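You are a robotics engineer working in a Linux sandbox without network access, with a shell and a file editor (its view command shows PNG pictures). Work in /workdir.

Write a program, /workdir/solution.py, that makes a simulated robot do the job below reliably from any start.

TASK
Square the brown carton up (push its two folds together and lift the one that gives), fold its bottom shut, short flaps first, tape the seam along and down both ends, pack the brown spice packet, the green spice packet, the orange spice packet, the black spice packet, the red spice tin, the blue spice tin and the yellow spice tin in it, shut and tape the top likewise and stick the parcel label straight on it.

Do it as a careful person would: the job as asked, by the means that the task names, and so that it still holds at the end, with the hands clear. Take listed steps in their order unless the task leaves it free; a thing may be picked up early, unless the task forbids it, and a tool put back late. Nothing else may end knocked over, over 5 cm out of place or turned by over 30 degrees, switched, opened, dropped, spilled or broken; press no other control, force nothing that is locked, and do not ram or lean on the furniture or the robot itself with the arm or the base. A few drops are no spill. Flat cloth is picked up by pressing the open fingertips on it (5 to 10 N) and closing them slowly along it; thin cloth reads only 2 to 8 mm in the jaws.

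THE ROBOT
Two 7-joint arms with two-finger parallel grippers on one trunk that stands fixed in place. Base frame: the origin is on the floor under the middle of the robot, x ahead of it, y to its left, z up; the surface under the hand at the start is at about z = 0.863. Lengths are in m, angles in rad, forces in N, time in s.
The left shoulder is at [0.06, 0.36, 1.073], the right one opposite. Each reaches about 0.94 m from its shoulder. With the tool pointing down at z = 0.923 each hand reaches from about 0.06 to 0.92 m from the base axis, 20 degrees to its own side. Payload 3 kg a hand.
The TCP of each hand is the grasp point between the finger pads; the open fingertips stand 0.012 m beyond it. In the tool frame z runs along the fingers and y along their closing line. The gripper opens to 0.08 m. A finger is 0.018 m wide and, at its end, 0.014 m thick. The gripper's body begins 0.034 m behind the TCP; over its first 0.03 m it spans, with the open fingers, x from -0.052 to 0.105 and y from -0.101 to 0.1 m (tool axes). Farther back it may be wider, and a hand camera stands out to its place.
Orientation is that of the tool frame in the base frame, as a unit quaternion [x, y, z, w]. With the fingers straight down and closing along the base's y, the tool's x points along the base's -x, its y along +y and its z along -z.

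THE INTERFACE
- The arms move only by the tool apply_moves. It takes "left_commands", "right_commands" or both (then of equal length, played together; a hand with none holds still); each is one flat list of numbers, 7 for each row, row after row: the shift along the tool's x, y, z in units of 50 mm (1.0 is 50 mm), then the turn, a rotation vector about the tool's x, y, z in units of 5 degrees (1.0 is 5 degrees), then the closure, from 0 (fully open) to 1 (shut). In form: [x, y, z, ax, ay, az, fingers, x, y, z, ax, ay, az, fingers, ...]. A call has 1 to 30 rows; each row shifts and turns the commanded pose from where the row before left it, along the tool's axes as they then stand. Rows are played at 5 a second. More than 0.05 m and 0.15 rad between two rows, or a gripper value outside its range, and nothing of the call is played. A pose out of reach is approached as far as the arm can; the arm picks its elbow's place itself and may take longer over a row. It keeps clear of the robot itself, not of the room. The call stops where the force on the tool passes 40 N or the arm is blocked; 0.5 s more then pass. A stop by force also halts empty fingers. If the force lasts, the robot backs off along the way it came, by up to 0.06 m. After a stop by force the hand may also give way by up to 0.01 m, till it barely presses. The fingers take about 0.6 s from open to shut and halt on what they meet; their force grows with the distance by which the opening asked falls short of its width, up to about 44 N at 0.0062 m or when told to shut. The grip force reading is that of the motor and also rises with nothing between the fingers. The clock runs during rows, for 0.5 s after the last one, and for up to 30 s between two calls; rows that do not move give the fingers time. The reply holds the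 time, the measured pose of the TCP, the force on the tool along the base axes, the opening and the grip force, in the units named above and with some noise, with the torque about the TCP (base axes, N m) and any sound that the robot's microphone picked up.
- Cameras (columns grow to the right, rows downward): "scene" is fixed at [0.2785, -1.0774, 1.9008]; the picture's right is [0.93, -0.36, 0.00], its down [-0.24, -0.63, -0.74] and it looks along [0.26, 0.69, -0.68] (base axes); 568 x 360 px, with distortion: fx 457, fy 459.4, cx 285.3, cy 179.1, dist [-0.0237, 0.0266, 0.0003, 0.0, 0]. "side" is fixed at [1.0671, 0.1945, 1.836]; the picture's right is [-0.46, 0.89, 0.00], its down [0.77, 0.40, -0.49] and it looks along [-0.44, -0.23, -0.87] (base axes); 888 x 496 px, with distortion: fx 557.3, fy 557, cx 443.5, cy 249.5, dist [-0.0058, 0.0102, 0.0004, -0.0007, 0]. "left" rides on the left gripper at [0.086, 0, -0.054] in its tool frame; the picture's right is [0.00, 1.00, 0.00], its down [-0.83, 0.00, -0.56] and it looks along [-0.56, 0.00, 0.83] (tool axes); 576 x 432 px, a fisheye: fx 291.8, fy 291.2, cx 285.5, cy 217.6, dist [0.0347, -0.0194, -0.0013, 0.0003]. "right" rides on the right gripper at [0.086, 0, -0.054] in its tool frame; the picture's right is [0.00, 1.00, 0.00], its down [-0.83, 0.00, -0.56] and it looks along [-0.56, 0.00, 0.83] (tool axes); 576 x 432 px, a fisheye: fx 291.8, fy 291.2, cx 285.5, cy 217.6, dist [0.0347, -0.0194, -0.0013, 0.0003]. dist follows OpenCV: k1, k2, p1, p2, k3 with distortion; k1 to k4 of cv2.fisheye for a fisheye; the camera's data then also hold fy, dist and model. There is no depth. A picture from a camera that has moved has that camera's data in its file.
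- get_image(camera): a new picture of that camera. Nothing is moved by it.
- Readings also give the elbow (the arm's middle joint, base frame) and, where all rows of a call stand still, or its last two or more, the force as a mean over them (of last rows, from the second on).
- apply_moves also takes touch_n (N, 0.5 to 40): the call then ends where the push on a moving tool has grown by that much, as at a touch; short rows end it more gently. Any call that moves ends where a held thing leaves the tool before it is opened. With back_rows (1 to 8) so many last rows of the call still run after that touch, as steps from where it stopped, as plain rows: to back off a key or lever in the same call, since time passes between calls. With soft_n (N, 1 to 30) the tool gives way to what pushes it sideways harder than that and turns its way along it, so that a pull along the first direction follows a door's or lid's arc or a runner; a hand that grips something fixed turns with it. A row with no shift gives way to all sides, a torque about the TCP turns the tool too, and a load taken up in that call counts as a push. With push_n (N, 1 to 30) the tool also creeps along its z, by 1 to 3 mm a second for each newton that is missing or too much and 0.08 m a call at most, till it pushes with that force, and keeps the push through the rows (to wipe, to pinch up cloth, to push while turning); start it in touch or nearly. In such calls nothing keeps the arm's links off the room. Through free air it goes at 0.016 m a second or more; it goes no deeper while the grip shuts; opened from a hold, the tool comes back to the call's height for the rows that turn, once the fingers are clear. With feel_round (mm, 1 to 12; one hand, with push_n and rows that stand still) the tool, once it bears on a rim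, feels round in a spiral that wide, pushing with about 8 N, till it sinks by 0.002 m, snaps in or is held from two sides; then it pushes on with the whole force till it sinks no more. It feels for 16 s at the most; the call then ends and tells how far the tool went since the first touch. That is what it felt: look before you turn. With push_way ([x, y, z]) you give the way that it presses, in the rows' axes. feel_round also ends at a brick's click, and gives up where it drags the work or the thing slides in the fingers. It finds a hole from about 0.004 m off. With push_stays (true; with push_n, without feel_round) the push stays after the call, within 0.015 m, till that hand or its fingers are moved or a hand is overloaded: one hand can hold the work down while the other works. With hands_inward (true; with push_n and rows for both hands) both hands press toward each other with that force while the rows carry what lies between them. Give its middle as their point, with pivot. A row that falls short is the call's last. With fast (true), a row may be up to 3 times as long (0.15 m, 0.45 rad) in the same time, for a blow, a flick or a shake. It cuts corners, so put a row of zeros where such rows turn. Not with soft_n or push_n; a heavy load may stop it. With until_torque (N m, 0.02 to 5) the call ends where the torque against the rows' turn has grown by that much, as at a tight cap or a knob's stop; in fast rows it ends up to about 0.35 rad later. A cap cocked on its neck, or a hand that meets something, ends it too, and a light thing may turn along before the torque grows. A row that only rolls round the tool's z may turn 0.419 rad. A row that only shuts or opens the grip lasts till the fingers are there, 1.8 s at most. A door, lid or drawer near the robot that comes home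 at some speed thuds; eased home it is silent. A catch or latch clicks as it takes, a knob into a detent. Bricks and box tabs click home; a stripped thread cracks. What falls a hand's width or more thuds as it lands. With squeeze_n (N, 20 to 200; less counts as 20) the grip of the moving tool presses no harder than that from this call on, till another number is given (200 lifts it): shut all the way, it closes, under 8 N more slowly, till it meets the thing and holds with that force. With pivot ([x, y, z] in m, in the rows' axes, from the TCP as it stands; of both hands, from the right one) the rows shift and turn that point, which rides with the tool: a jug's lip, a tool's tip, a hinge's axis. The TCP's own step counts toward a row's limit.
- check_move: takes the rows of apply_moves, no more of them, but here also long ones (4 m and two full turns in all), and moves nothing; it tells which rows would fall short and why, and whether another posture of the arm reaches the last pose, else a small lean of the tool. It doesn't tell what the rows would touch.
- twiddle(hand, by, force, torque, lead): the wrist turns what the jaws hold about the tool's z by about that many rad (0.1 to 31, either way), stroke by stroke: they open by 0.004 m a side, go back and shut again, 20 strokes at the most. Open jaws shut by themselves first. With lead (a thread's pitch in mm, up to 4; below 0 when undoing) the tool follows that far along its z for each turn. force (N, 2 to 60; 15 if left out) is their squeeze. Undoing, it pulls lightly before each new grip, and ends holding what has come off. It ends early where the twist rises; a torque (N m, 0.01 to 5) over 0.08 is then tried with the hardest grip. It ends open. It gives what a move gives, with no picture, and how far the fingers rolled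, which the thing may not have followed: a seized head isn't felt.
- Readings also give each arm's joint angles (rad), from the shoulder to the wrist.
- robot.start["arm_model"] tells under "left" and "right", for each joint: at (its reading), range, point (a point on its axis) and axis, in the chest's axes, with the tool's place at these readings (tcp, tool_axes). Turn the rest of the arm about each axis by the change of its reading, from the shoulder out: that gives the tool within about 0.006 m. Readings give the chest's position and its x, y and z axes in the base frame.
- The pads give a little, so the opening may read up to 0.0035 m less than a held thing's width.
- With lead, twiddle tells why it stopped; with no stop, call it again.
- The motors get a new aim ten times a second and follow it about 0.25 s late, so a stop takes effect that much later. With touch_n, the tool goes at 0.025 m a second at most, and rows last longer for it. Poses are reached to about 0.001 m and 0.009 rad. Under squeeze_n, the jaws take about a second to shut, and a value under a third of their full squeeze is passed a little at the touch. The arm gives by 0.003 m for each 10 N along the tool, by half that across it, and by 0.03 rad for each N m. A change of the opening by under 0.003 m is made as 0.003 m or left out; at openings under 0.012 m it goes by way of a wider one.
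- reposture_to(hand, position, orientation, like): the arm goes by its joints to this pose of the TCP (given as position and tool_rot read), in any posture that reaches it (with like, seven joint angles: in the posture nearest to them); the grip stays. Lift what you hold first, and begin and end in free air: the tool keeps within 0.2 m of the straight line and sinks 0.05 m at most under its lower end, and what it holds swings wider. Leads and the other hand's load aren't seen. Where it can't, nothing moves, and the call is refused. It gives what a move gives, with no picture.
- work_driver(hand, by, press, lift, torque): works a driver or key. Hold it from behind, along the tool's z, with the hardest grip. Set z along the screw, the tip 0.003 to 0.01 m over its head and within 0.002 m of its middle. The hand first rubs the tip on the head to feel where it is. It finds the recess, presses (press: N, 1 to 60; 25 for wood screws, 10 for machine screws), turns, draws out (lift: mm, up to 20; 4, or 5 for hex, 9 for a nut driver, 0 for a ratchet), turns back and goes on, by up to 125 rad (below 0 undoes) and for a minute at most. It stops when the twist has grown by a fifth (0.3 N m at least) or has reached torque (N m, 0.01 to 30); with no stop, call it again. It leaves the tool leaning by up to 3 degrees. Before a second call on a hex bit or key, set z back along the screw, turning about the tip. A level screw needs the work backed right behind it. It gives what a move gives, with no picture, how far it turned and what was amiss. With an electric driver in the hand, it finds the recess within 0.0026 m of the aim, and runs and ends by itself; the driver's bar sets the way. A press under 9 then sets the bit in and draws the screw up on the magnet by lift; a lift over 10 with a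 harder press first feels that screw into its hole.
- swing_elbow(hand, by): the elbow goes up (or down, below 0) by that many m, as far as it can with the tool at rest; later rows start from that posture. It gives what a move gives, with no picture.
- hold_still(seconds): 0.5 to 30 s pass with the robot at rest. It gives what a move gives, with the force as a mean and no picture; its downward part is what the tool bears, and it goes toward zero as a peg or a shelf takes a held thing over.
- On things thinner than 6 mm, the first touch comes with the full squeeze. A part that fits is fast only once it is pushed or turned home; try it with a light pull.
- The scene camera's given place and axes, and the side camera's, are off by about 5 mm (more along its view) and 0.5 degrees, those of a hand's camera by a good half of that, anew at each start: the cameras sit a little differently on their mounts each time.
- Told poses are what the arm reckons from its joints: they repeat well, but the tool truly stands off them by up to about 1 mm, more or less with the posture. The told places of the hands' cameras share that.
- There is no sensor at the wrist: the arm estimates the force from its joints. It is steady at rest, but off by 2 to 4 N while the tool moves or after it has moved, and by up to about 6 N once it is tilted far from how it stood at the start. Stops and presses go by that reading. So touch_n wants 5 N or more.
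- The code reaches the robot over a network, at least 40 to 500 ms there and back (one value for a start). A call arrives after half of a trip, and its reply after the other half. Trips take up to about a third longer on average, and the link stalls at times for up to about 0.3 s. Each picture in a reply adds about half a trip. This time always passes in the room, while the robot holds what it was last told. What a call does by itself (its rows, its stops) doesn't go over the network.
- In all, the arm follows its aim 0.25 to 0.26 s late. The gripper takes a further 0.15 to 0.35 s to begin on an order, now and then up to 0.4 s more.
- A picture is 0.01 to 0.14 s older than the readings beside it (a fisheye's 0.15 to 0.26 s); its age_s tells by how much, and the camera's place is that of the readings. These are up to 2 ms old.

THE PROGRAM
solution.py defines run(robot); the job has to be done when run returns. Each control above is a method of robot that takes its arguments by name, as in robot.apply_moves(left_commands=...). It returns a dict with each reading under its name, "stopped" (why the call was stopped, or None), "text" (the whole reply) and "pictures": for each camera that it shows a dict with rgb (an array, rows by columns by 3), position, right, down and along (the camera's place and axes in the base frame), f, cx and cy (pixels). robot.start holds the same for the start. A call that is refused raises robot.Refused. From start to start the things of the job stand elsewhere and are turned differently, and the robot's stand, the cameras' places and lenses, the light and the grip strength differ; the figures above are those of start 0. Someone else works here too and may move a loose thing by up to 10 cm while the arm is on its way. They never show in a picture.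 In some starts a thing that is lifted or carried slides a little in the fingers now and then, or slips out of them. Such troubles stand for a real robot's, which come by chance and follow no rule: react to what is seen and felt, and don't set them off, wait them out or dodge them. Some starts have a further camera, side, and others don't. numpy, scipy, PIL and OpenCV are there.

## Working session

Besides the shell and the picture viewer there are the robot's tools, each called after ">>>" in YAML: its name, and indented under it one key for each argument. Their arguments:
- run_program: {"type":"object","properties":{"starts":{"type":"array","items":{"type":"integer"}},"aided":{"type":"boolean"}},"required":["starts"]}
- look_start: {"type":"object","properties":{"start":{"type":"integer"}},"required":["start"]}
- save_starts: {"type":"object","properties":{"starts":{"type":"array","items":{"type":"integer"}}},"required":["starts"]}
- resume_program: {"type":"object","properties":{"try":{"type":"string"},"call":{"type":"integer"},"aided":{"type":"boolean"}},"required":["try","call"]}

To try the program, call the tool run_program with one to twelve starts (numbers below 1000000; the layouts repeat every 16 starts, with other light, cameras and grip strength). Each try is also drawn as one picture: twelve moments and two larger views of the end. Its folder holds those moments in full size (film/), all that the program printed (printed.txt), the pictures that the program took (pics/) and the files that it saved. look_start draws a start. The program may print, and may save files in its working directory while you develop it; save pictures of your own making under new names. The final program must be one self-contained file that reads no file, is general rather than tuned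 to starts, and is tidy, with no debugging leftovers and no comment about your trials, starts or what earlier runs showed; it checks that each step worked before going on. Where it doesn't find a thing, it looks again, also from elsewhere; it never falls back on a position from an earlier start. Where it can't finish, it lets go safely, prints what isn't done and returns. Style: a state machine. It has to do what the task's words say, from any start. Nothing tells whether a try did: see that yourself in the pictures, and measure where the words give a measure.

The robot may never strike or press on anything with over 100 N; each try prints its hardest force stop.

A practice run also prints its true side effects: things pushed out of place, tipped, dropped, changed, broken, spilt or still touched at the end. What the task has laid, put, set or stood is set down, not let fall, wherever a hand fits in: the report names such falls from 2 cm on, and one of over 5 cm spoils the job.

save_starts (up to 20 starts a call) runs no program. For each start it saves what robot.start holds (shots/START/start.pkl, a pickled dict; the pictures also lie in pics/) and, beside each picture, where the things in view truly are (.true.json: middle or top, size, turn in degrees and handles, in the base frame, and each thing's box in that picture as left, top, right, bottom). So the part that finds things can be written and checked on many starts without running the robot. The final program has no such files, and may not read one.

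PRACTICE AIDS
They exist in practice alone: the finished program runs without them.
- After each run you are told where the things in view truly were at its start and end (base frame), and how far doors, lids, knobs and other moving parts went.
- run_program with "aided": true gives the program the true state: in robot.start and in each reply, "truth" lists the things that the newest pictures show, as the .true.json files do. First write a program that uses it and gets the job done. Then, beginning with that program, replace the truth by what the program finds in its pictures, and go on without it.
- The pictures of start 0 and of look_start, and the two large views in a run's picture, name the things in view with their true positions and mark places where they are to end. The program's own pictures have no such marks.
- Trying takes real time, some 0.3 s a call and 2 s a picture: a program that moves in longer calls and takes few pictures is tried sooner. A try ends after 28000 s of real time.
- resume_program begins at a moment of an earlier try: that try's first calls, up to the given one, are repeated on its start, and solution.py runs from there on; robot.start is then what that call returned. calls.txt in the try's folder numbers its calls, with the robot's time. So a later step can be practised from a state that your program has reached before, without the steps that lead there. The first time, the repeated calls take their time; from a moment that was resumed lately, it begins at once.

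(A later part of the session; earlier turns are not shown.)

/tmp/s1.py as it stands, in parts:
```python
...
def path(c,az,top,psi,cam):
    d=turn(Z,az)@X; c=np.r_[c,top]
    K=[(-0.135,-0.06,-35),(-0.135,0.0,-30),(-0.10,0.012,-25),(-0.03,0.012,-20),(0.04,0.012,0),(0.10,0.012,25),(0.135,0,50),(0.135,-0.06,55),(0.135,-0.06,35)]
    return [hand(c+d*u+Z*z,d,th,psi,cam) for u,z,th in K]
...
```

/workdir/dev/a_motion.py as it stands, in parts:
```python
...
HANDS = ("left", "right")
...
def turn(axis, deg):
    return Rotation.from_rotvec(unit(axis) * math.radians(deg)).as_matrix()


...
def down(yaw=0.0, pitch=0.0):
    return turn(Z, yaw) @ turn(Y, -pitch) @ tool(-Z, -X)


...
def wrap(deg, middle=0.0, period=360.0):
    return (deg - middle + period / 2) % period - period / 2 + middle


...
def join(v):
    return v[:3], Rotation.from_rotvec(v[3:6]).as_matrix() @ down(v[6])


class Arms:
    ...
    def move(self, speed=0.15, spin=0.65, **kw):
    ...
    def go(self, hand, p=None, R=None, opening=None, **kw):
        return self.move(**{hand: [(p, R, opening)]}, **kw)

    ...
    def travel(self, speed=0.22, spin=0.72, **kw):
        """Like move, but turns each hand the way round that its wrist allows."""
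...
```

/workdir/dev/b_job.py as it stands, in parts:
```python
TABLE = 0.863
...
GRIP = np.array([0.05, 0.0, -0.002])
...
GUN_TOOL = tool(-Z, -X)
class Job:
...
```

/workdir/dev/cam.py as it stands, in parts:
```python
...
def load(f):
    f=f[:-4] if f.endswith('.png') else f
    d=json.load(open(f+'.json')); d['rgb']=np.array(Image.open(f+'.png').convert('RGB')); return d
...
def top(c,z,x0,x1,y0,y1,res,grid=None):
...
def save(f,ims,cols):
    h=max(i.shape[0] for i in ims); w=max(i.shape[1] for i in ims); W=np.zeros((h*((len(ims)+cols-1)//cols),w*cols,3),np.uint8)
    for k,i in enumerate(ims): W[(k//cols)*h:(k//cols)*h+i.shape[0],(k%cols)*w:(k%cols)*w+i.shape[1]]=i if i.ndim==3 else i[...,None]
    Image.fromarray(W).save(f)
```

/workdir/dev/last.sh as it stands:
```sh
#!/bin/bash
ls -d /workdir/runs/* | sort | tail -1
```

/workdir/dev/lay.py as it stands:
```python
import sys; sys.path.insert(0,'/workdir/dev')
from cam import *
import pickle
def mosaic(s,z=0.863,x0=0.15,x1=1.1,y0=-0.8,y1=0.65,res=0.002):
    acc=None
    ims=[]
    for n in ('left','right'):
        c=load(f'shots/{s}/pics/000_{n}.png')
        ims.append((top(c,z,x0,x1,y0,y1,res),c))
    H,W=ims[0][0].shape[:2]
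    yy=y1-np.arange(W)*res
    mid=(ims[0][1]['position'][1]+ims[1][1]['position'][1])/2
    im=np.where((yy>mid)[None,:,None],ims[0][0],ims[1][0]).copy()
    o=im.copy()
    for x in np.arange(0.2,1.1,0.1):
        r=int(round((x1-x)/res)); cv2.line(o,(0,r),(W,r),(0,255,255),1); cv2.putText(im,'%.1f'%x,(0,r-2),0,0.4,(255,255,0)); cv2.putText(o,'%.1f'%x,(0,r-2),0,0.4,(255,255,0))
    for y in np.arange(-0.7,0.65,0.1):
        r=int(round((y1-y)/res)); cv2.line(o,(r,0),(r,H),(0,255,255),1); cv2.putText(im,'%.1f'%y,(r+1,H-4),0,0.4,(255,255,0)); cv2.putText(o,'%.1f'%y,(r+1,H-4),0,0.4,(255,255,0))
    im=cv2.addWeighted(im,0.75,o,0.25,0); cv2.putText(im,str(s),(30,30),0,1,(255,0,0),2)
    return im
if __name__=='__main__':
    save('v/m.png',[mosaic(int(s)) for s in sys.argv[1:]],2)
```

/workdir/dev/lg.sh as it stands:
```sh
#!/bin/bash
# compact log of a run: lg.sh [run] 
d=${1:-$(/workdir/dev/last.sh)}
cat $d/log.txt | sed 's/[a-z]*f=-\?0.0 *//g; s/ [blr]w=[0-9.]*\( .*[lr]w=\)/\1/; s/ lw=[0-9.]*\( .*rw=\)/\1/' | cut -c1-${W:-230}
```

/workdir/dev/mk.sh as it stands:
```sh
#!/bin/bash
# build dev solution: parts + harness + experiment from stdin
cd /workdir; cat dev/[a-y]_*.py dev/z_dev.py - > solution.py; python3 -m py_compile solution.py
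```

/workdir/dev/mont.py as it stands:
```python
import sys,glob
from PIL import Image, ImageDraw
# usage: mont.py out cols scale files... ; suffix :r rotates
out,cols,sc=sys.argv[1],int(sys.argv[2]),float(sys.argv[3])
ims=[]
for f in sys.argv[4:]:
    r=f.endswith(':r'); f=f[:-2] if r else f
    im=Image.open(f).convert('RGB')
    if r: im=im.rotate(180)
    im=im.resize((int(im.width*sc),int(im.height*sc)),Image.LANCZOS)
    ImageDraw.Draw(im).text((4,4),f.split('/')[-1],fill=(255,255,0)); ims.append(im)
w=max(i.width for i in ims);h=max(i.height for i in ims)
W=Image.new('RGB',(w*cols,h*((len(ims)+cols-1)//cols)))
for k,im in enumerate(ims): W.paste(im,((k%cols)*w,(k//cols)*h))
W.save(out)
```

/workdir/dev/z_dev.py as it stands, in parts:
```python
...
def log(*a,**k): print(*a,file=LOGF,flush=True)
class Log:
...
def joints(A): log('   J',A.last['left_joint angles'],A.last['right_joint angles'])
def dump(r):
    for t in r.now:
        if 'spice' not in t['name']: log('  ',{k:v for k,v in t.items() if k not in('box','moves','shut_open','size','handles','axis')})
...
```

```bash
cd /workdir; P=$(dev/last.sh)/pics; python3 dev/mont.py v/m.png 3 1.0 $(for f in $P/*left.png $P/*right.png; do echo $f:r; done); W=200 dev/lg.sh | grep -v "brown carton" | sed 's/ C(.*t90//; s/[a-z]*=[-0-9.]* *//g'
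```

```text
#1  t715 L(0.5771,0.2005,1.0966) F(-1.3,-2.0,-1.0) o0.0794 
#2  t722 R(0.5399,-0.1920,1.1262) F(0.8,0.8,-0.7) o0.0003 
#3  t726 R(0.5131,-0.0192,1.1163) F(1.0,0.8,0.7) o0.0003 
   J [0.016, -0.005, 0.099, 2.056, 0.639, 1.236, -1.944] [-0.014, -0.201, 0.731, 2.293, -0.838, 0.644, -3.208]
#4  t728 R(0.5150,-0.0181,1.1161) F(0.8,1.8,-1.2) o0.0003 
#5 img left 
    {'name': 'parcel label', 'centre': [0.551, -0.024, 1.069], 'size': [0.076, 0.114, 0.0], 'yaw': -100.0, 'tilt': 55, 'foot_top_z': [1.024, 1.115]}
#6  t730 R(0.5155,-0.0190,1.0596) F(0.8,1.4,-0.1) o0.0003 
#7 img left 
    {'name': 'parcel label', 'centre': [0.551, -0.024, 1.013], 'size': [0.076, 0.114, 0.0], 'yaw': -100.0, 'tilt': 55, 'foot_top_z': [0.968, 1.058]}
#8  t732 R(0.4869,-0.0137,1.0190) F(-1.1,1.3,-0.4) o0.0003 
#9 img left 
    {'name': 'parcel label', 'centre': [0.538, -0.022, 0.992], 'size': [0.076, 0.114, 0.0], 'yaw': -100.0, 'tilt': 25, 'foot_top_z': [0.967, 1.017]}
#10  t734 R(0.4836,-0.0135,0.9986) F(1.3,-0.8,6.4) o0.0003 
#11 img left 
#12 img right 
    {'name': 'parcel label', 'centre': [0.535, -0.022, 0.982], 'size': [0.076, 0.114, 0.0], 'yaw': -100.0, 'tilt': 1, 'foot_top_z': [0.967, 0.997]}
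#13  t737 R(0.4837,-0.0135,0.9988) F(1.3,0.8,1.1) o0.0143 
#14 img right 
    {'name': 'parcel label', 'centre': [0.532, -0.021, 0.98], 'size': [0.076, 0.114, 0.0], 'yaw': -100.0, 'tilt': 2, 'foot_top_z': [0.967, 0.993]}
#15  t739 R(0.4558,-0.0085,1.0074) F(-0.7,2.8,-1.3) o0.0143 
#16 img right 
    {'name': 'parcel label', 'centre': [0.529, -0.02, 0.968], 'size': [0.076, 0.114, 0.0], 'yaw': -100.0, 'tilt': 0, 'foot_top_z': [0.968, 0.968]}
#17  t741 R(0.4261,-0.0034,1.0473) F(-0.9,2.8,-0.6) o0.0143 
#18 img left 
    {'name': 'parcel label', 'centre': [0.529, -0.02, 0.968], 'size': [0.076, 0.114, 0.0], 'yaw': -100.0, 'tilt': 0, 'foot_top_z': [0.968, 0.968]}
```

View /workdir/v/m.png

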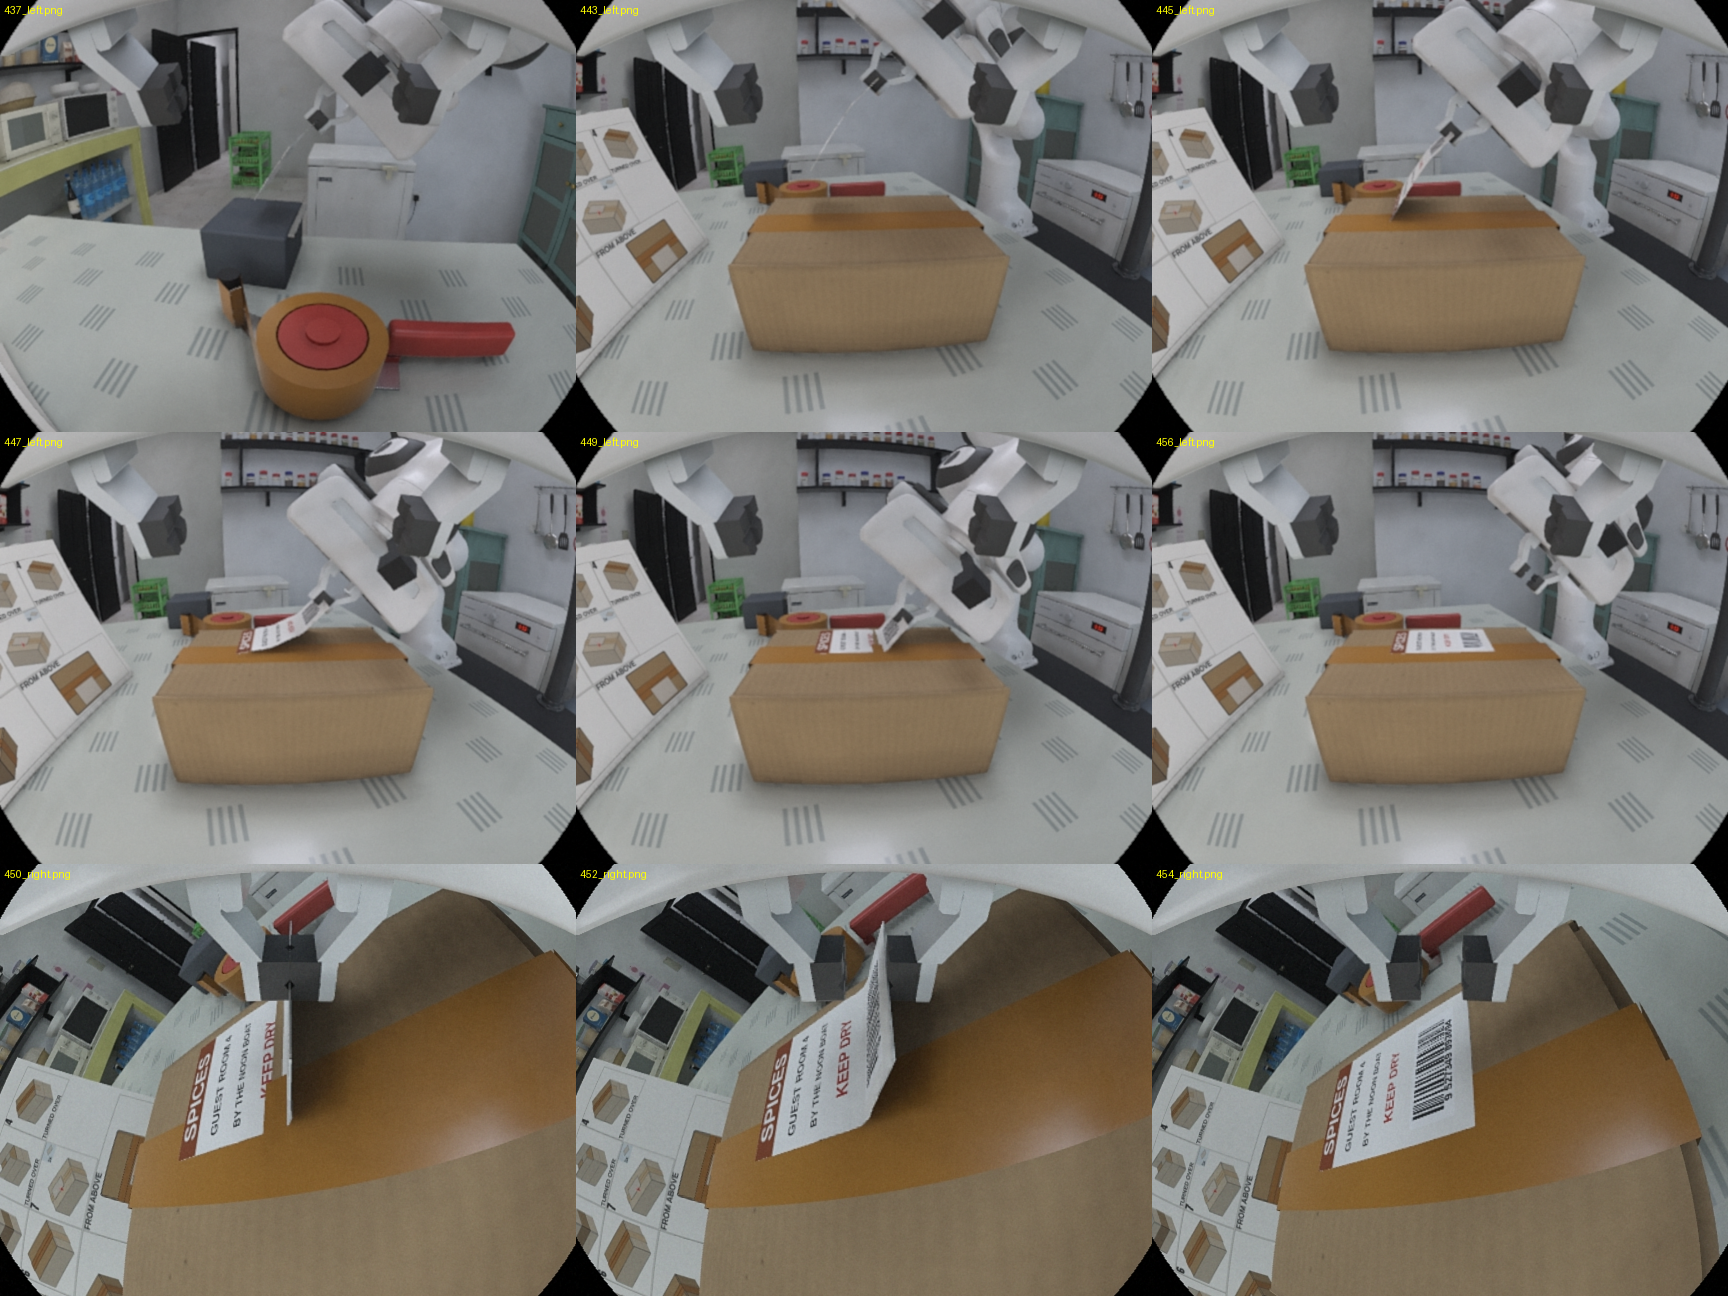

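```bash
cd /workdir
ls -ld --time-style=full-iso runs/03[3-9]* runs/04* | awk '{print $7,$9}'
python3 - <<'E'
import sys; sys.path.insert(0,'dev')
from lay import *
ims=[cv2.resize(mosaic(s),None,fx=0.68,fy=0.68,interpolation=cv2.INTER_AREA) for s in range(16)]
save('v/m.png',ims,4)
E
```

```text
02:38:17.566766062 runs/033_start12
02:44:41.618782261 runs/034_start12
02:48:35.686792133 runs/035_start12
02:54:34.838807282 runs/036_start12
03:00:20.806821874 runs/037_start12
03:09:51.718845954 runs/038_start12
03:19:21.814870000 runs/039_start12
03:23:38.970880846 runs/040_start12
03:26:23.422887783 runs/041_start12
```

View /workdir/v/m.png

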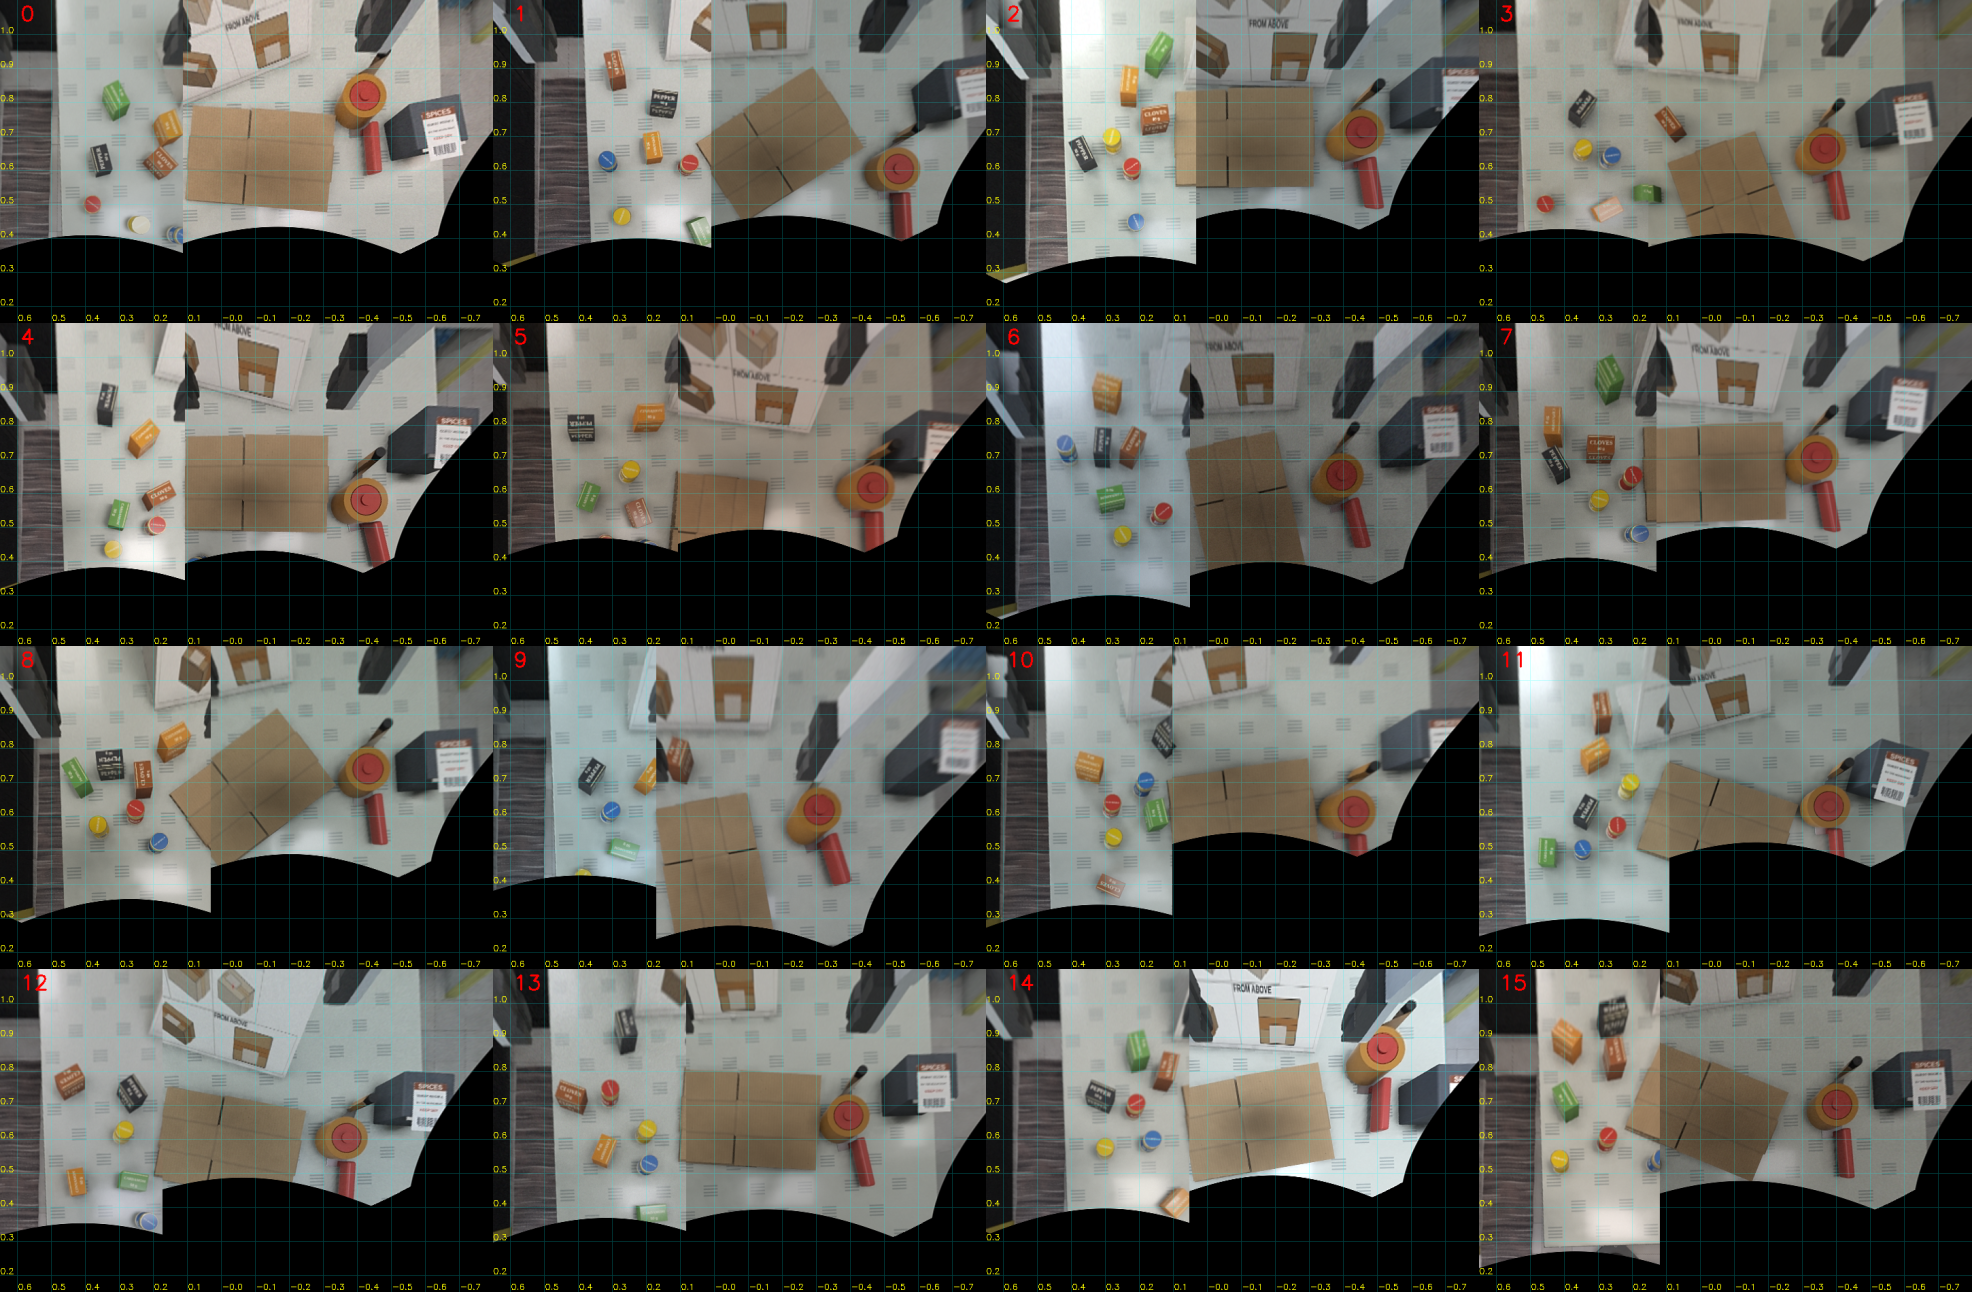

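```bash
cd /workdir; for r in 007 008 009 010 011 012 013; do echo "=== $r"; sed -n '/^def dump/,$p' runs/${r}_start12/solution.py | tail -n +4 | head -50;  [ -z "$(sed -n '/^def dump/,$p' runs/${r}_start12/solution.py)" ] && sed -n '/^def run/,$p' runs/${r}_start12/solution.py; done 2>/dev/null | cut -c1-220
```

```text
=== 007
def run(robot):
    r=Log(robot); a=Arms(r); T=0.863
    c=r.truth['brown carton']; yaw=c['yaw']; e=turn(Z,yaw)@X; f=np.cross(Z,e)
    C=np.array(c['centre']); C[2]=T
    Lf=C-0.12*e; Rf=C+0.29*e
    RL=tool(-Z,-e); RR=turn(f,-6)@tool(-Z,e)
    a.move(left=[(Lf-0.02*e+0.15*Z,RL,0.05),(Lf-0.02*e+0.05*Z,RL)],right=[(Rf+0.02*e+0.15*Z,RR,0.05),(Rf+0.02*e+0.05*Z,RR)])
    a.move(left=[(Lf-0.02*e+0.0135*Z,RL)],right=[(Rf+0.02*e+0.015*Z,RR)],speed=0.05)
    r.get_image(camera='scene')
    pl=Lf-0.002*e+0.0135*Z; pr=Rf+0.002*e+0.015*Z
    a.move(left=[(pl,RL)],right=[(pr,RR)],speed=0.02)
    for j in (0.003,0.006,0.009):
        a.move(left=[(pl+j*Z,RL)],right=[(pr+j*Z,RR)],speed=0.01)
    a.move(left=[(pl+0.009*Z,RL)],right=[(pr+0.02*Z,RR)],speed=0.02)
    a.move(left=[(pl+0.004*Z,RL)],right=[(pr+0.04*Z,RR)],speed=0.02)
    a.move(left=[(pl+0.002*Z,RL)],right=[(pr+0.06*Z,RR)],speed=0.02)
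    def at(th):
        t=math.radians(th); return pl+(0.009+0.2395+0.171*math.cos(t)+0.0035*math.sin(t)+0.009)*e+(0.171*math.sin(t)-0.006)*Z
    a.move(left=[(pl+0.002*Z,RL)],right=[(at(28),RR)],speed=0.03)
    for th in (35,45,55,62):
        a.move(left=[(pl+0.002*Z,turn(f,-min(17,max(0,th-40)))@RL)],right=[(at(th),RR)],speed=0.04)
    r.get_image(camera='scene'); r.get_image(camera='left'); r.get_image(camera='right')
    for th in (55,45,35,25):
        a.move(right=[(at(th),RR)],speed=0.04)
    r.hold_still(seconds=10)
    r.get_image(camera='scene')
=== 008
def run(robot):
    r=Log(robot); a=Arms(r); T=0.863
    c=r.truth['brown carton']; yaw=c['yaw']; e=turn(Z,yaw)@X; f=np.cross(Z,e)
    C=np.array(c['centre']); C[2]=T
    B=C+0.1195*e+0.0035*Z
    RL=tool(-Z,-e); RR=tool(-Z,e)
    def at(ph):
        tau=float(np.interp(ph,[0,45,60,100,130,150],[0,0,10,36,56,70])); h=float(np.interp(ph,[0,55,65,100,130,150],[0.003,0.003,0.012,0.07,0.115,0.14]))
        g=math.asin(h/0.2395); w=math.radians(ph)-g; t=math.radians(tau)
        A=B+0.2395*(-math.cos(g)*e+math.sin(g)*Z); Cc=B+0.171*(math.cos(w)*e+math.sin(w)*Z)
        pl=A-0.012*(math.cos(t)*e+math.sin(t)*Z); pl[2]=max(pl[2],T+0.0145+0.009*math.sin(t))
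        return (pl,turn(f,-tau)@RL),(Cc+0.012*e-0.002*Z,RR)
    def path(p0,p1):
        P=[at(x) for x in np.linspace(p0,p1,int(abs(p1-p0)/2.5)+1)[1:]]
        a.move(left=[p[0] for p in P],right=[p[1] for p in P],speed=0.06); log('   phi',p1)
    seq=[62,70,80,90,100,90,80,70,60,50,40,70,100,115,130,120,110,100,90,80,70]
    for p0,p1 in zip(seq,seq[1:]):
        path(p0,p1)
        if p1 in (100,130): r.get_image(camera='scene')
    r.hold_still(seconds=20)
    r.get_image(camera='scene')
=== 009
def run(robot):
    r=Log(robot); a=Arms(r); T=0.863
    r.get_image(camera='right')
    for k in range(3): a.go('right',a.aim['right'][0]+0.01*Z,speed=0.02)
    a.go('right',a.aim['right'][0]+0.06*Z,speed=0.05)
    for k in range(3): r.hold_still(seconds=10)
    r.get_image(camera='scene')
=== 010
def run(robot):
    r=Log(robot); a=Arms(r); T=0.863
    r.get_image(camera='right')
    for k in range(3): a.go('right',a.aim['right'][0]+0.01*Z,speed=0.02)
    a.go('right',a.aim['right'][0]+0.06*Z,speed=0.05)
    for k in range(3): r.hold_still(seconds=10)
    r.get_image(camera='scene')
=== 011
def run(robot):
    r=Log(robot); a=Arms(r); T=0.863
    C=np.array([0.591,0.0,T]); e=turn(Z,-101)@X; b=np.cross(e,Z); ph=math.radians(76.2)
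    w=e*math.cos(ph)+Z*math.sin(ph)
    pit=30
    d=-b*math.cos(math.radians(pit))-Z*math.sin(math.radians(pit))
    R=tool(d,Z)
    PL=C-0.1215*e+0.0035*Z+0.11*w+(0.1355-0.014)*b
    PR=PL+0.243*e
    a.go('left',a.aim['left'][0]+0.2*Z-0.02*e)
    a.move(left=[(PL+0.02*b+0.22*Z-0.05*e,tool(-Z,-e),0.08)],right=[(PR+0.02*b+0.22*Z+0.05*e,tool(-Z,e),0.08)])
    a.move(left=[(PL+0.02*b+0.22*Z-0.03*e,tool(-Z,-b))],right=[(PR+0.02*b+0.22*Z+0.03*e,tool(-Z,-b))])
    log(r.start['left_joint angles'],a.last['left_joint angles'],a.last['right_joint angles'])
    a.move(left=[(PL+0.07*b+0.14*Z,R)],right=[(PR+0.07*b+0.14*Z,R)])
    log(a.last['left_joint angles'],a.last['right_joint angles'])
    a.move(left=[(PL+0.05*b+0.03*Z,R)],right=[(PR+0.05*b+0.03*Z,R)])
    log(a.last['left_joint angles'],a.last['right_joint angles'])
    r.get_image(camera='scene');r.get_image(camera='left')
    a.move(left=[(PL,R)],right=[(PR,R)],speed=0.08)
    r.get_image(camera='left')
    # square while closing
    sh=-0.11*math.cos(ph)*e+0.11*(1-math.sin(ph))*Z
    a.move(left=[(PL,R,0.02),(PL+sh,R,0.008),(PL+sh,R,0.0),(PL+sh,R,0.0)],right=[(PR,R,0.02),(PR+sh,R,0.008),(PR+sh,R,0.0),(PR+sh,R,0.0)],speed=0.05)
    a.move(left=[(None,None)]*4,right=[(None,None)]*4)
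    r.get_image(camera='scene');r.get_image(camera='left')
    M=C+0.089*Z
    rel={h:(a.aim[h][0]-M,a.aim[h][1]) for h in HANDS}
    M2=np.array([0.55,0.0,T+0.1355+0.01])
    def at(m,Q): return {h:(m+Q@rel[h][0],Q@rel[h][1]) for h in HANDS}
    steps=[at(M+0.03*Z,np.eye(3))]
    for k in range(1,10):
        t=k/9; ang=90*t
        z=T+0.1355*math.sin(math.radians(ang))+0.089*math.cos(math.radians(ang))+0.025
        m=M+(M2-M)*t; m[2]=z
        steps.append(at(m,turn(Z,11*t)@turn(e,-ang)))
    for s in (steps[:1],steps[1:4],steps[4:7],steps[7:]):
        a.move(**{h:[q[h] for q in s] for h in HANDS},speed=0.08,spin=0.4)
        log(a.last['left_joint angles'],a.last['right_joint angles'])
        r.get_image(camera='scene')
    a.move(**{h:[(a.aim[h][0]-0.022*Z,None)] for h in HANDS},speed=0.03)
    r.get_image(camera='scene');r.get_image(camera='left')
    log(json.dumps([{k:v for k,v in t.items() if k!='box'} for t in r.truth.values() if 'carton' in t['name']]))
=== 012
def run(robot):
    r=Log(robot); a=Arms(r); T=0.863
    C=np.array([0.591,0.0,T]); e=turn(Z,-101)@X; b=np.cross(e,Z); ph=math.radians(76.2)
    w=e*math.cos(ph)+Z*math.sin(ph)
    pit=45
    d=-b*math.cos(math.radians(pit))-Z*math.sin(math.radians(pit))
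    R=tool(d,Z)
    PL=C-0.1215*e+0.0035*Z+0.12*w+(0.1355-0.010)*b
    PR=PL+0.243*e
    J=lambda: log(a.last['left_joint angles'],a.last['right_joint angles'])
    a.go('left',a.aim['left'][0]+0.2*Z-0.02*e)
    a.move(left=[(PL+0.02*b+0.22*Z-0.05*e,tool(-Z,-e),0.08)],right=[(PR+0.02*b+0.22*Z+0.05*e,tool(-Z,e),0.08)])
    a.move(left=[(PL+0.02*b+0.22*Z-0.03*e,tool(-Z,-b))],right=[(PR+0.02*b+0.22*Z+0.03*e,tool(-Z,-b))])
    a.move(left=[(PL+0.04*b+0.10*Z,R)],right=[(PR+0.04*b+0.10*Z,R)])
    J()
    a.move(left=[(PL+0.035*b+0.02*Z,R)],right=[(PR+0.035*b+0.02*Z,R)])
    J()
    r.get_image(camera='scene');r.get_image(camera='left')
    a.move(left=[(PL,R)],right=[(PR,R)],speed=0.08)
    J()
    # square while closing
    sh=-0.12*math.cos(ph)*e+0.12*(1-math.sin(ph))*Z
    a.move(left=[(PL,R,0.02),(PL+sh,R,0.008),(PL+sh,R,0.0),(PL+sh,R,0.0)],right=[(PR,R,0.02),(PR+sh,R,0.008),(PR+sh,R,0.0),(PR+sh,R,0.0)],speed=0.05)
    a.move(left=[(None,None)]*4,right=[(None,None)]*4)
    r.get_image(camera='scene');r.get_image(camera='left')
    M=C+0.089*Z
    rel={h:(a.aim[h][0]-M,a.aim[h][1]) for h in HANDS}
    M2=np.array([0.50,-0.03,T+0.1355+0.01])
    def at(m,Q): return {h:(m+Q@rel[h][0],Q@rel[h][1]) for h in HANDS}
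    steps=[at(M+0.03*Z,np.eye(3))]
    for k in range(1,10):
        t=k/9; ang=90*t
        z=T+0.1355*math.sin(math.radians(ang))+0.089*math.cos(math.radians(ang))+0.025
        m=M+(M2-M)*t; m[2]=z
        steps.append(at(m,turn(Z,11*t)@turn(e,-ang)))
    for s in (steps[:1],steps[1:4],steps[4:7],steps[7:]):
        a.move(**{h:[q[h] for q in s] for h in HANDS},speed=0.08,spin=0.4)
        J()
        r.get_image(camera='scene')
    a.move(**{h:[(a.aim[h][0]-0.022*Z,None)] for h in HANDS},speed=0.03)
    r.get_image(camera='scene');r.get_image(camera='left')
    for t in r.truth.values():
        if 'carton' in t['name']: log({k:v for k,v in t.items() if k not in('box','moves','shut_open')})
=== 013
def run(robot):
    r=Log(robot); a=Arms(r); T=0.863
    M=np.array([0.5,-0.0305,T]); e=-Y; n=X
    H=1.047
    J=lambda: log(a.last['left_joint angles'],a.last['right_joint angles'])
    def dump():
        r.get_image(camera='scene')
        for t in r.now:
            if 'carton' in t['name']: log('   ',{k:v for k,v in t.items() if k not in('box','moves','shut_open','size')})
    a.move(**{h:[(None,None,0.06)]*2 for h in HANDS})
    a.move(**{h:[(a.aim[h][0]+0.03*Z+0.02*X,None)] for h in HANDS})
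    dump()
    S={'left':-1,'right':1}
    R=tool(-Z,X)
    def P(h,u,z): # inner finger's outer lower corner at u inside the wall, z above hinge
        return M+S[h]*e*(0.12-u+0.054)+(H+z+0.012-T)*Z
    a.move(**{h:[(P(h,-0.04,0.12),R,0.08),(P(h,-0.03,0.05),R)] for h in HANDS})
    for u,z in((0.0,0.05),(0.02,0.048),(0.04,0.035),(0.05,0.015),(0.05,0.003)):
        a.move(**{h:[(P(h,u,z),R)] for h in HANDS},speed=0.06); r.get_image(camera='scene')
    a.move(**{h:[(P(h,0.04,0.07),R)] for h in HANDS},speed=0.06); r.get_image(camera='scene')
    for u,z in((0.05,0.003),(0.05,-0.015),(0.045,-0.03)):
        a.move(**{h:[(P(h,u,z),R)] for h in HANDS},speed=0.06); r.get_image(camera='scene')
    a.move(**{h:[(P(h,0.05,0.0),R),(P(h,0.04,0.06),R)] for h in HANDS},speed=0.06); r.get_image(camera='scene')
    for u,z in((0.05,-0.0),(0.045,-0.036),(0.035,-0.036),(0.03,-0.036)):
        a.move(**{h:[(P(h,u,z),R)] for h in HANDS},speed=0.04,touch_n=10); r.get_image(camera='scene')
    a.move(**{h:[(P(h,0.05,-0.03),R),(P(h,0.04,0.06),R)] for h in HANDS},speed=0.06); dump()
    r.get_image(camera='left')
```

```bash
cd /workdir; python3 - <<'E'
import json,glob
for s in range(16):
    T={}
    for f in glob.glob(f'shots/{s}/pics/*.true.json'):
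        for t in json.load(open(f))['things']:
            T[(t['name'],tuple(t.get('centre',t.get('top'))))]=t
    o=[]
    for (n,c),t in sorted(T.items()):
        if n.startswith('brown carton ') : continue
        o.append('%s(%.3f,%.3f,%d)'%({'brown carton':'C','spice packet':'p','spice tin':'t','carton leaflet':'LEAF','parcel label':'lab','label feeder':'feed','red tape gun':'GUN'}.get(n,n),c[0],c[1],t['yaw']))
        if n=='carton leaflet' and s<2: print(t)
    print(s,' '.join(o))
E
```

```text
0 C(0.641,-0.033,-95) lab(0.662,-0.548,-79) p(0.612,0.194,-136) p(0.617,0.358,15) p(0.709,0.173,-159) p(0.784,0.318,28) t(0.414,0.138,64) t(0.442,0.253,-59) t(0.496,0.380,55)
1 C(0.629,-0.116,-58) lab(0.767,-0.650,-81) p(0.425,0.051,24) p(0.657,0.184,-171) p(0.781,0.154,-98) p(0.874,0.287,-166) t(0.467,0.267,-22) t(0.608,0.086,-100) t(0.618,0.306,50)
2 C(0.689,-0.019,-90) lab(0.746,-0.591,-89) p(0.631,0.358,-154) p(0.726,0.163,-81) p(0.818,0.232,-5) p(0.905,0.152,-33) t(0.443,0.212,-155) t(0.589,0.224,125) t(0.667,0.278,-15)
3 C(0.559,-0.065,-160) lab(0.698,-0.513,-82) p(0.482,0.280,118) p(0.529,0.157,-87) p(0.725,0.085,-144) p(0.761,0.348,143) t(0.496,0.448,-153) t(0.625,0.270,-81) t(0.645,0.346,117)
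4 C(0.627,-0.017,-91) lab(0.683,-0.545,-93) p(0.527,0.305,166) p(0.581,0.194,-63) p(0.740,0.237,-49) p(0.834,0.336,168) t(0.397,0.052,-32) t(0.434,0.320,-63) t(0.498,0.205,84)
5 C(0.532,-0.010,174) LEAF(0.900,-0.082,-98) lab(0.687,-0.543,-96) p(0.539,0.234,-160) p(0.582,0.367,-21) p(0.773,0.386,91) p(0.800,0.204,-88) t(0.441,0.208,-125) t(0.456,0.321,-41) t(0.651,0.257,77)
6 lab(0.700,-0.567,-86) p(0.566,0.284,103) p(0.708,0.224,-28) p(0.709,0.306,-5) p(0.859,0.293,-109) t(0.463,0.252,-148) t(0.523,0.146,130) t(0.701,0.403,-22)
7 C(0.656,0.046,-88) lab(0.785,-0.483,-97) p(0.664,0.414,-151) p(0.707,0.297,-91) p(0.767,0.421,178) p(0.894,0.273,27) t(0.478,0.198,113) t(0.567,0.301,73) t(0.626,0.216,27)
8 C(0.622,-0.019,-53) lab(0.694,-0.570,-87) GUN(0.667,-0.405,6) p(0.685,0.235,6) p(0.690,0.411,-150) p(0.727,0.323,95) p(0.789,0.151,-61) t(0.511,0.193,-50) t(0.554,0.352,173) t(0.596,0.255,-120)
9 C(0.523,0.017,-170) lab(0.679,-0.554,-94) p(0.501,0.277,72) p(0.704,0.201,146) p(0.704,0.364,146) p(0.733,0.089,162) t(0.374,0.256,169) t(0.426,0.387,-28) t(0.604,0.312,-57)
10 C(0.589,-0.013,-83) lab(0.758,-0.556,-87) p(0.392,0.288,67) p(0.592,0.161,-166) p(0.726,0.348,74) p(0.814,0.129,39) t(0.525,0.281,-117) t(0.616,0.285,-92) t(0.676,0.196,101)
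11 lab(0.680,-0.490,-106) GUN(0.585,-0.358,5) p(0.487,0.441,-3) p(0.601,0.336,151) p(0.762,0.311,-59) p(0.882,0.293,-171) t(0.495,0.345,33) t(0.557,0.252,-176) t(0.672,0.216,-134)
12 C(0.602,0.064,-101) lab(0.671,-0.505,-93) p(0.468,0.425,10) p(0.470,0.273,-100) p(0.712,0.275,-146) p(0.744,0.444,120) t(0.362,0.234,-122) t(0.392,0.135,-170) t(0.604,0.298,-111)
13 C(0.660,-0.015,-94) lab(0.691,-0.551,-88) GUN(0.605,-0.378,12) p(0.385,0.196,-85) p(0.552,0.324,158) p(0.698,0.412,-110) p(0.877,0.267,15) t(0.514,0.207,66) t(0.603,0.212,60) t(0.707,0.309,-158)
14 C(0.636,-0.056,-80) lab(0.676,-0.613,-89) p(0.415,0.107,137) p(0.704,0.316,-113) p(0.773,0.138,167) p(0.828,0.215,14) t(0.561,0.303,-105) t(0.581,0.179,-94) t(0.676,0.222,-61)
15 lab(0.717,-0.557,-87) GUN(0.646,-0.370,5) p(0.691,0.396,-150) p(0.812,0.264,-168) p(0.856,0.394,54) p(0.924,0.271,106) t(0.525,0.410,77) t(0.529,0.142,144) t(0.586,0.283,-41)
```

```bash
cd /workdir
dev/mk.sh <<'E'
def view(hand,eye,pitch):
    R=down(0,pitch-34); return np.array(eye,float)-R@[0.086,0,-0.054],R
def run(robot):
    r=Log(robot); j=Job(r); A=j.arms; r.abort=False
    r.brief=lambda:''
    shots=[]; known={}
    def shoot(h,tag):
        q=r.get_image(camera=h); p=q['pictures'][h]
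        shots.append(dict(tag=tag,hand=h,pic={k:v for k,v in p.items() if k!='rgb'},truth=q.get('truth'),pose=(q[h+'_position'],q[h+'_tool_rot'],q[h+'_opening'])))
        for t in q.get('truth') or []:
            if 'centre' in t and not t['name'].startswith('brown carton '):
                c=np.array(t['centre']); k=known.setdefault(t['name'],[])
                if not any(np.linalg.norm(c-np.array(u['centre']))<0.003 for u in k):
                    k.append(t); log('    new',tag,t['name'],t['centre'],t['yaw'],t['tilt'])
    A.travel(left=[view('left',[0.40,0.24,1.33],20)],right=[view('right',[0.40,-0.28,1.33],20)]); joints(A)
    for h in HANDS: shoot(h,'near')
    A.travel(left=[view('left',[0.62,0.2,1.27],25)],right=[view('right',[0.58,-0.36,1.27],20)]); joints(A)
    for h in HANDS: shoot(h,'far')
    g=known['red tape gun'][0]; G=turn(Z,g['yaw']); o=np.array(g['centre'])-G@[0.097,0.017,0]
    A.travel(right=[(o+G@GRIP+0.12*Z,G@GUN_TOOL,0.05)],left=[view('left',[0.5,0.3,1.3],20)]); shoot('right','gun')
    A.go('right',o+G@GRIP+0.03*Z); shoot('right','gunlow')
    if np.linalg.norm(np.array(r.truth['red tape gun']['centre'])-g['centre'])<0.003:
        A.go('right',o+G@GRIP); A.move(right=[(None,None,0.0)]*4); shoot('right','gunheld')
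        A.go('right',o+G@GRIP+0.1*Z); shoot('right','gunup')
        A.move(right=[(o+G@GRIP+0.3*Z,None),(o+G@GRIP+0.1*Z,None)]*3); shoot('right','gunup')
        A.go('right',o+G@GRIP+0.002*Z,speed=0.06); A.move(right=[(None,None,0.05)]*3+[(o+0.2*Z,None)])
    l=np.array(known['parcel label'][0]['centre'])
    A.travel(right=[(l+[-0.02,0,0.15],down(),0.08)]); shoot('right','label')
    for t in known['spice tin'][:3]+[p for p in known['spice packet'] if p['centre'][0]<0.72][:2]:
        p=np.array([*t['centre'][:2],TABLE+0.038]); R=down(0 if 'tin' in t['name'] else wrap(t['yaw'],-30,180))
        A.travel(left=[(p+0.09*Z,R,0.07)]); shoot('left','item')
        if not any(u['name']==t['name'] and np.linalg.norm(np.array(u['centre'])-t['centre'])<0.003 for u in r.now): continue
        A.move(left=[(p+0.02*Z,R),(p,R)],speed=0.1)
        A.move(left=[(None,None,0.0)]*4,squeeze_n=20)
        A.move(left=[(p+0.25*Z,R),(p+0.25*Z-0.1*Y,R),(p+0.25*Z,R),(p+0.03*Z,R)]); shoot('left','held')
        A.move(left=[(p+0.001*Z,R)],speed=0.05); A.move(left=[(None,None,0.07)]*3+[(p+0.09*Z,R)])
    pickle.dump(shots,open('shots.pkl','wb'))
E
```

```text
(no output)
```

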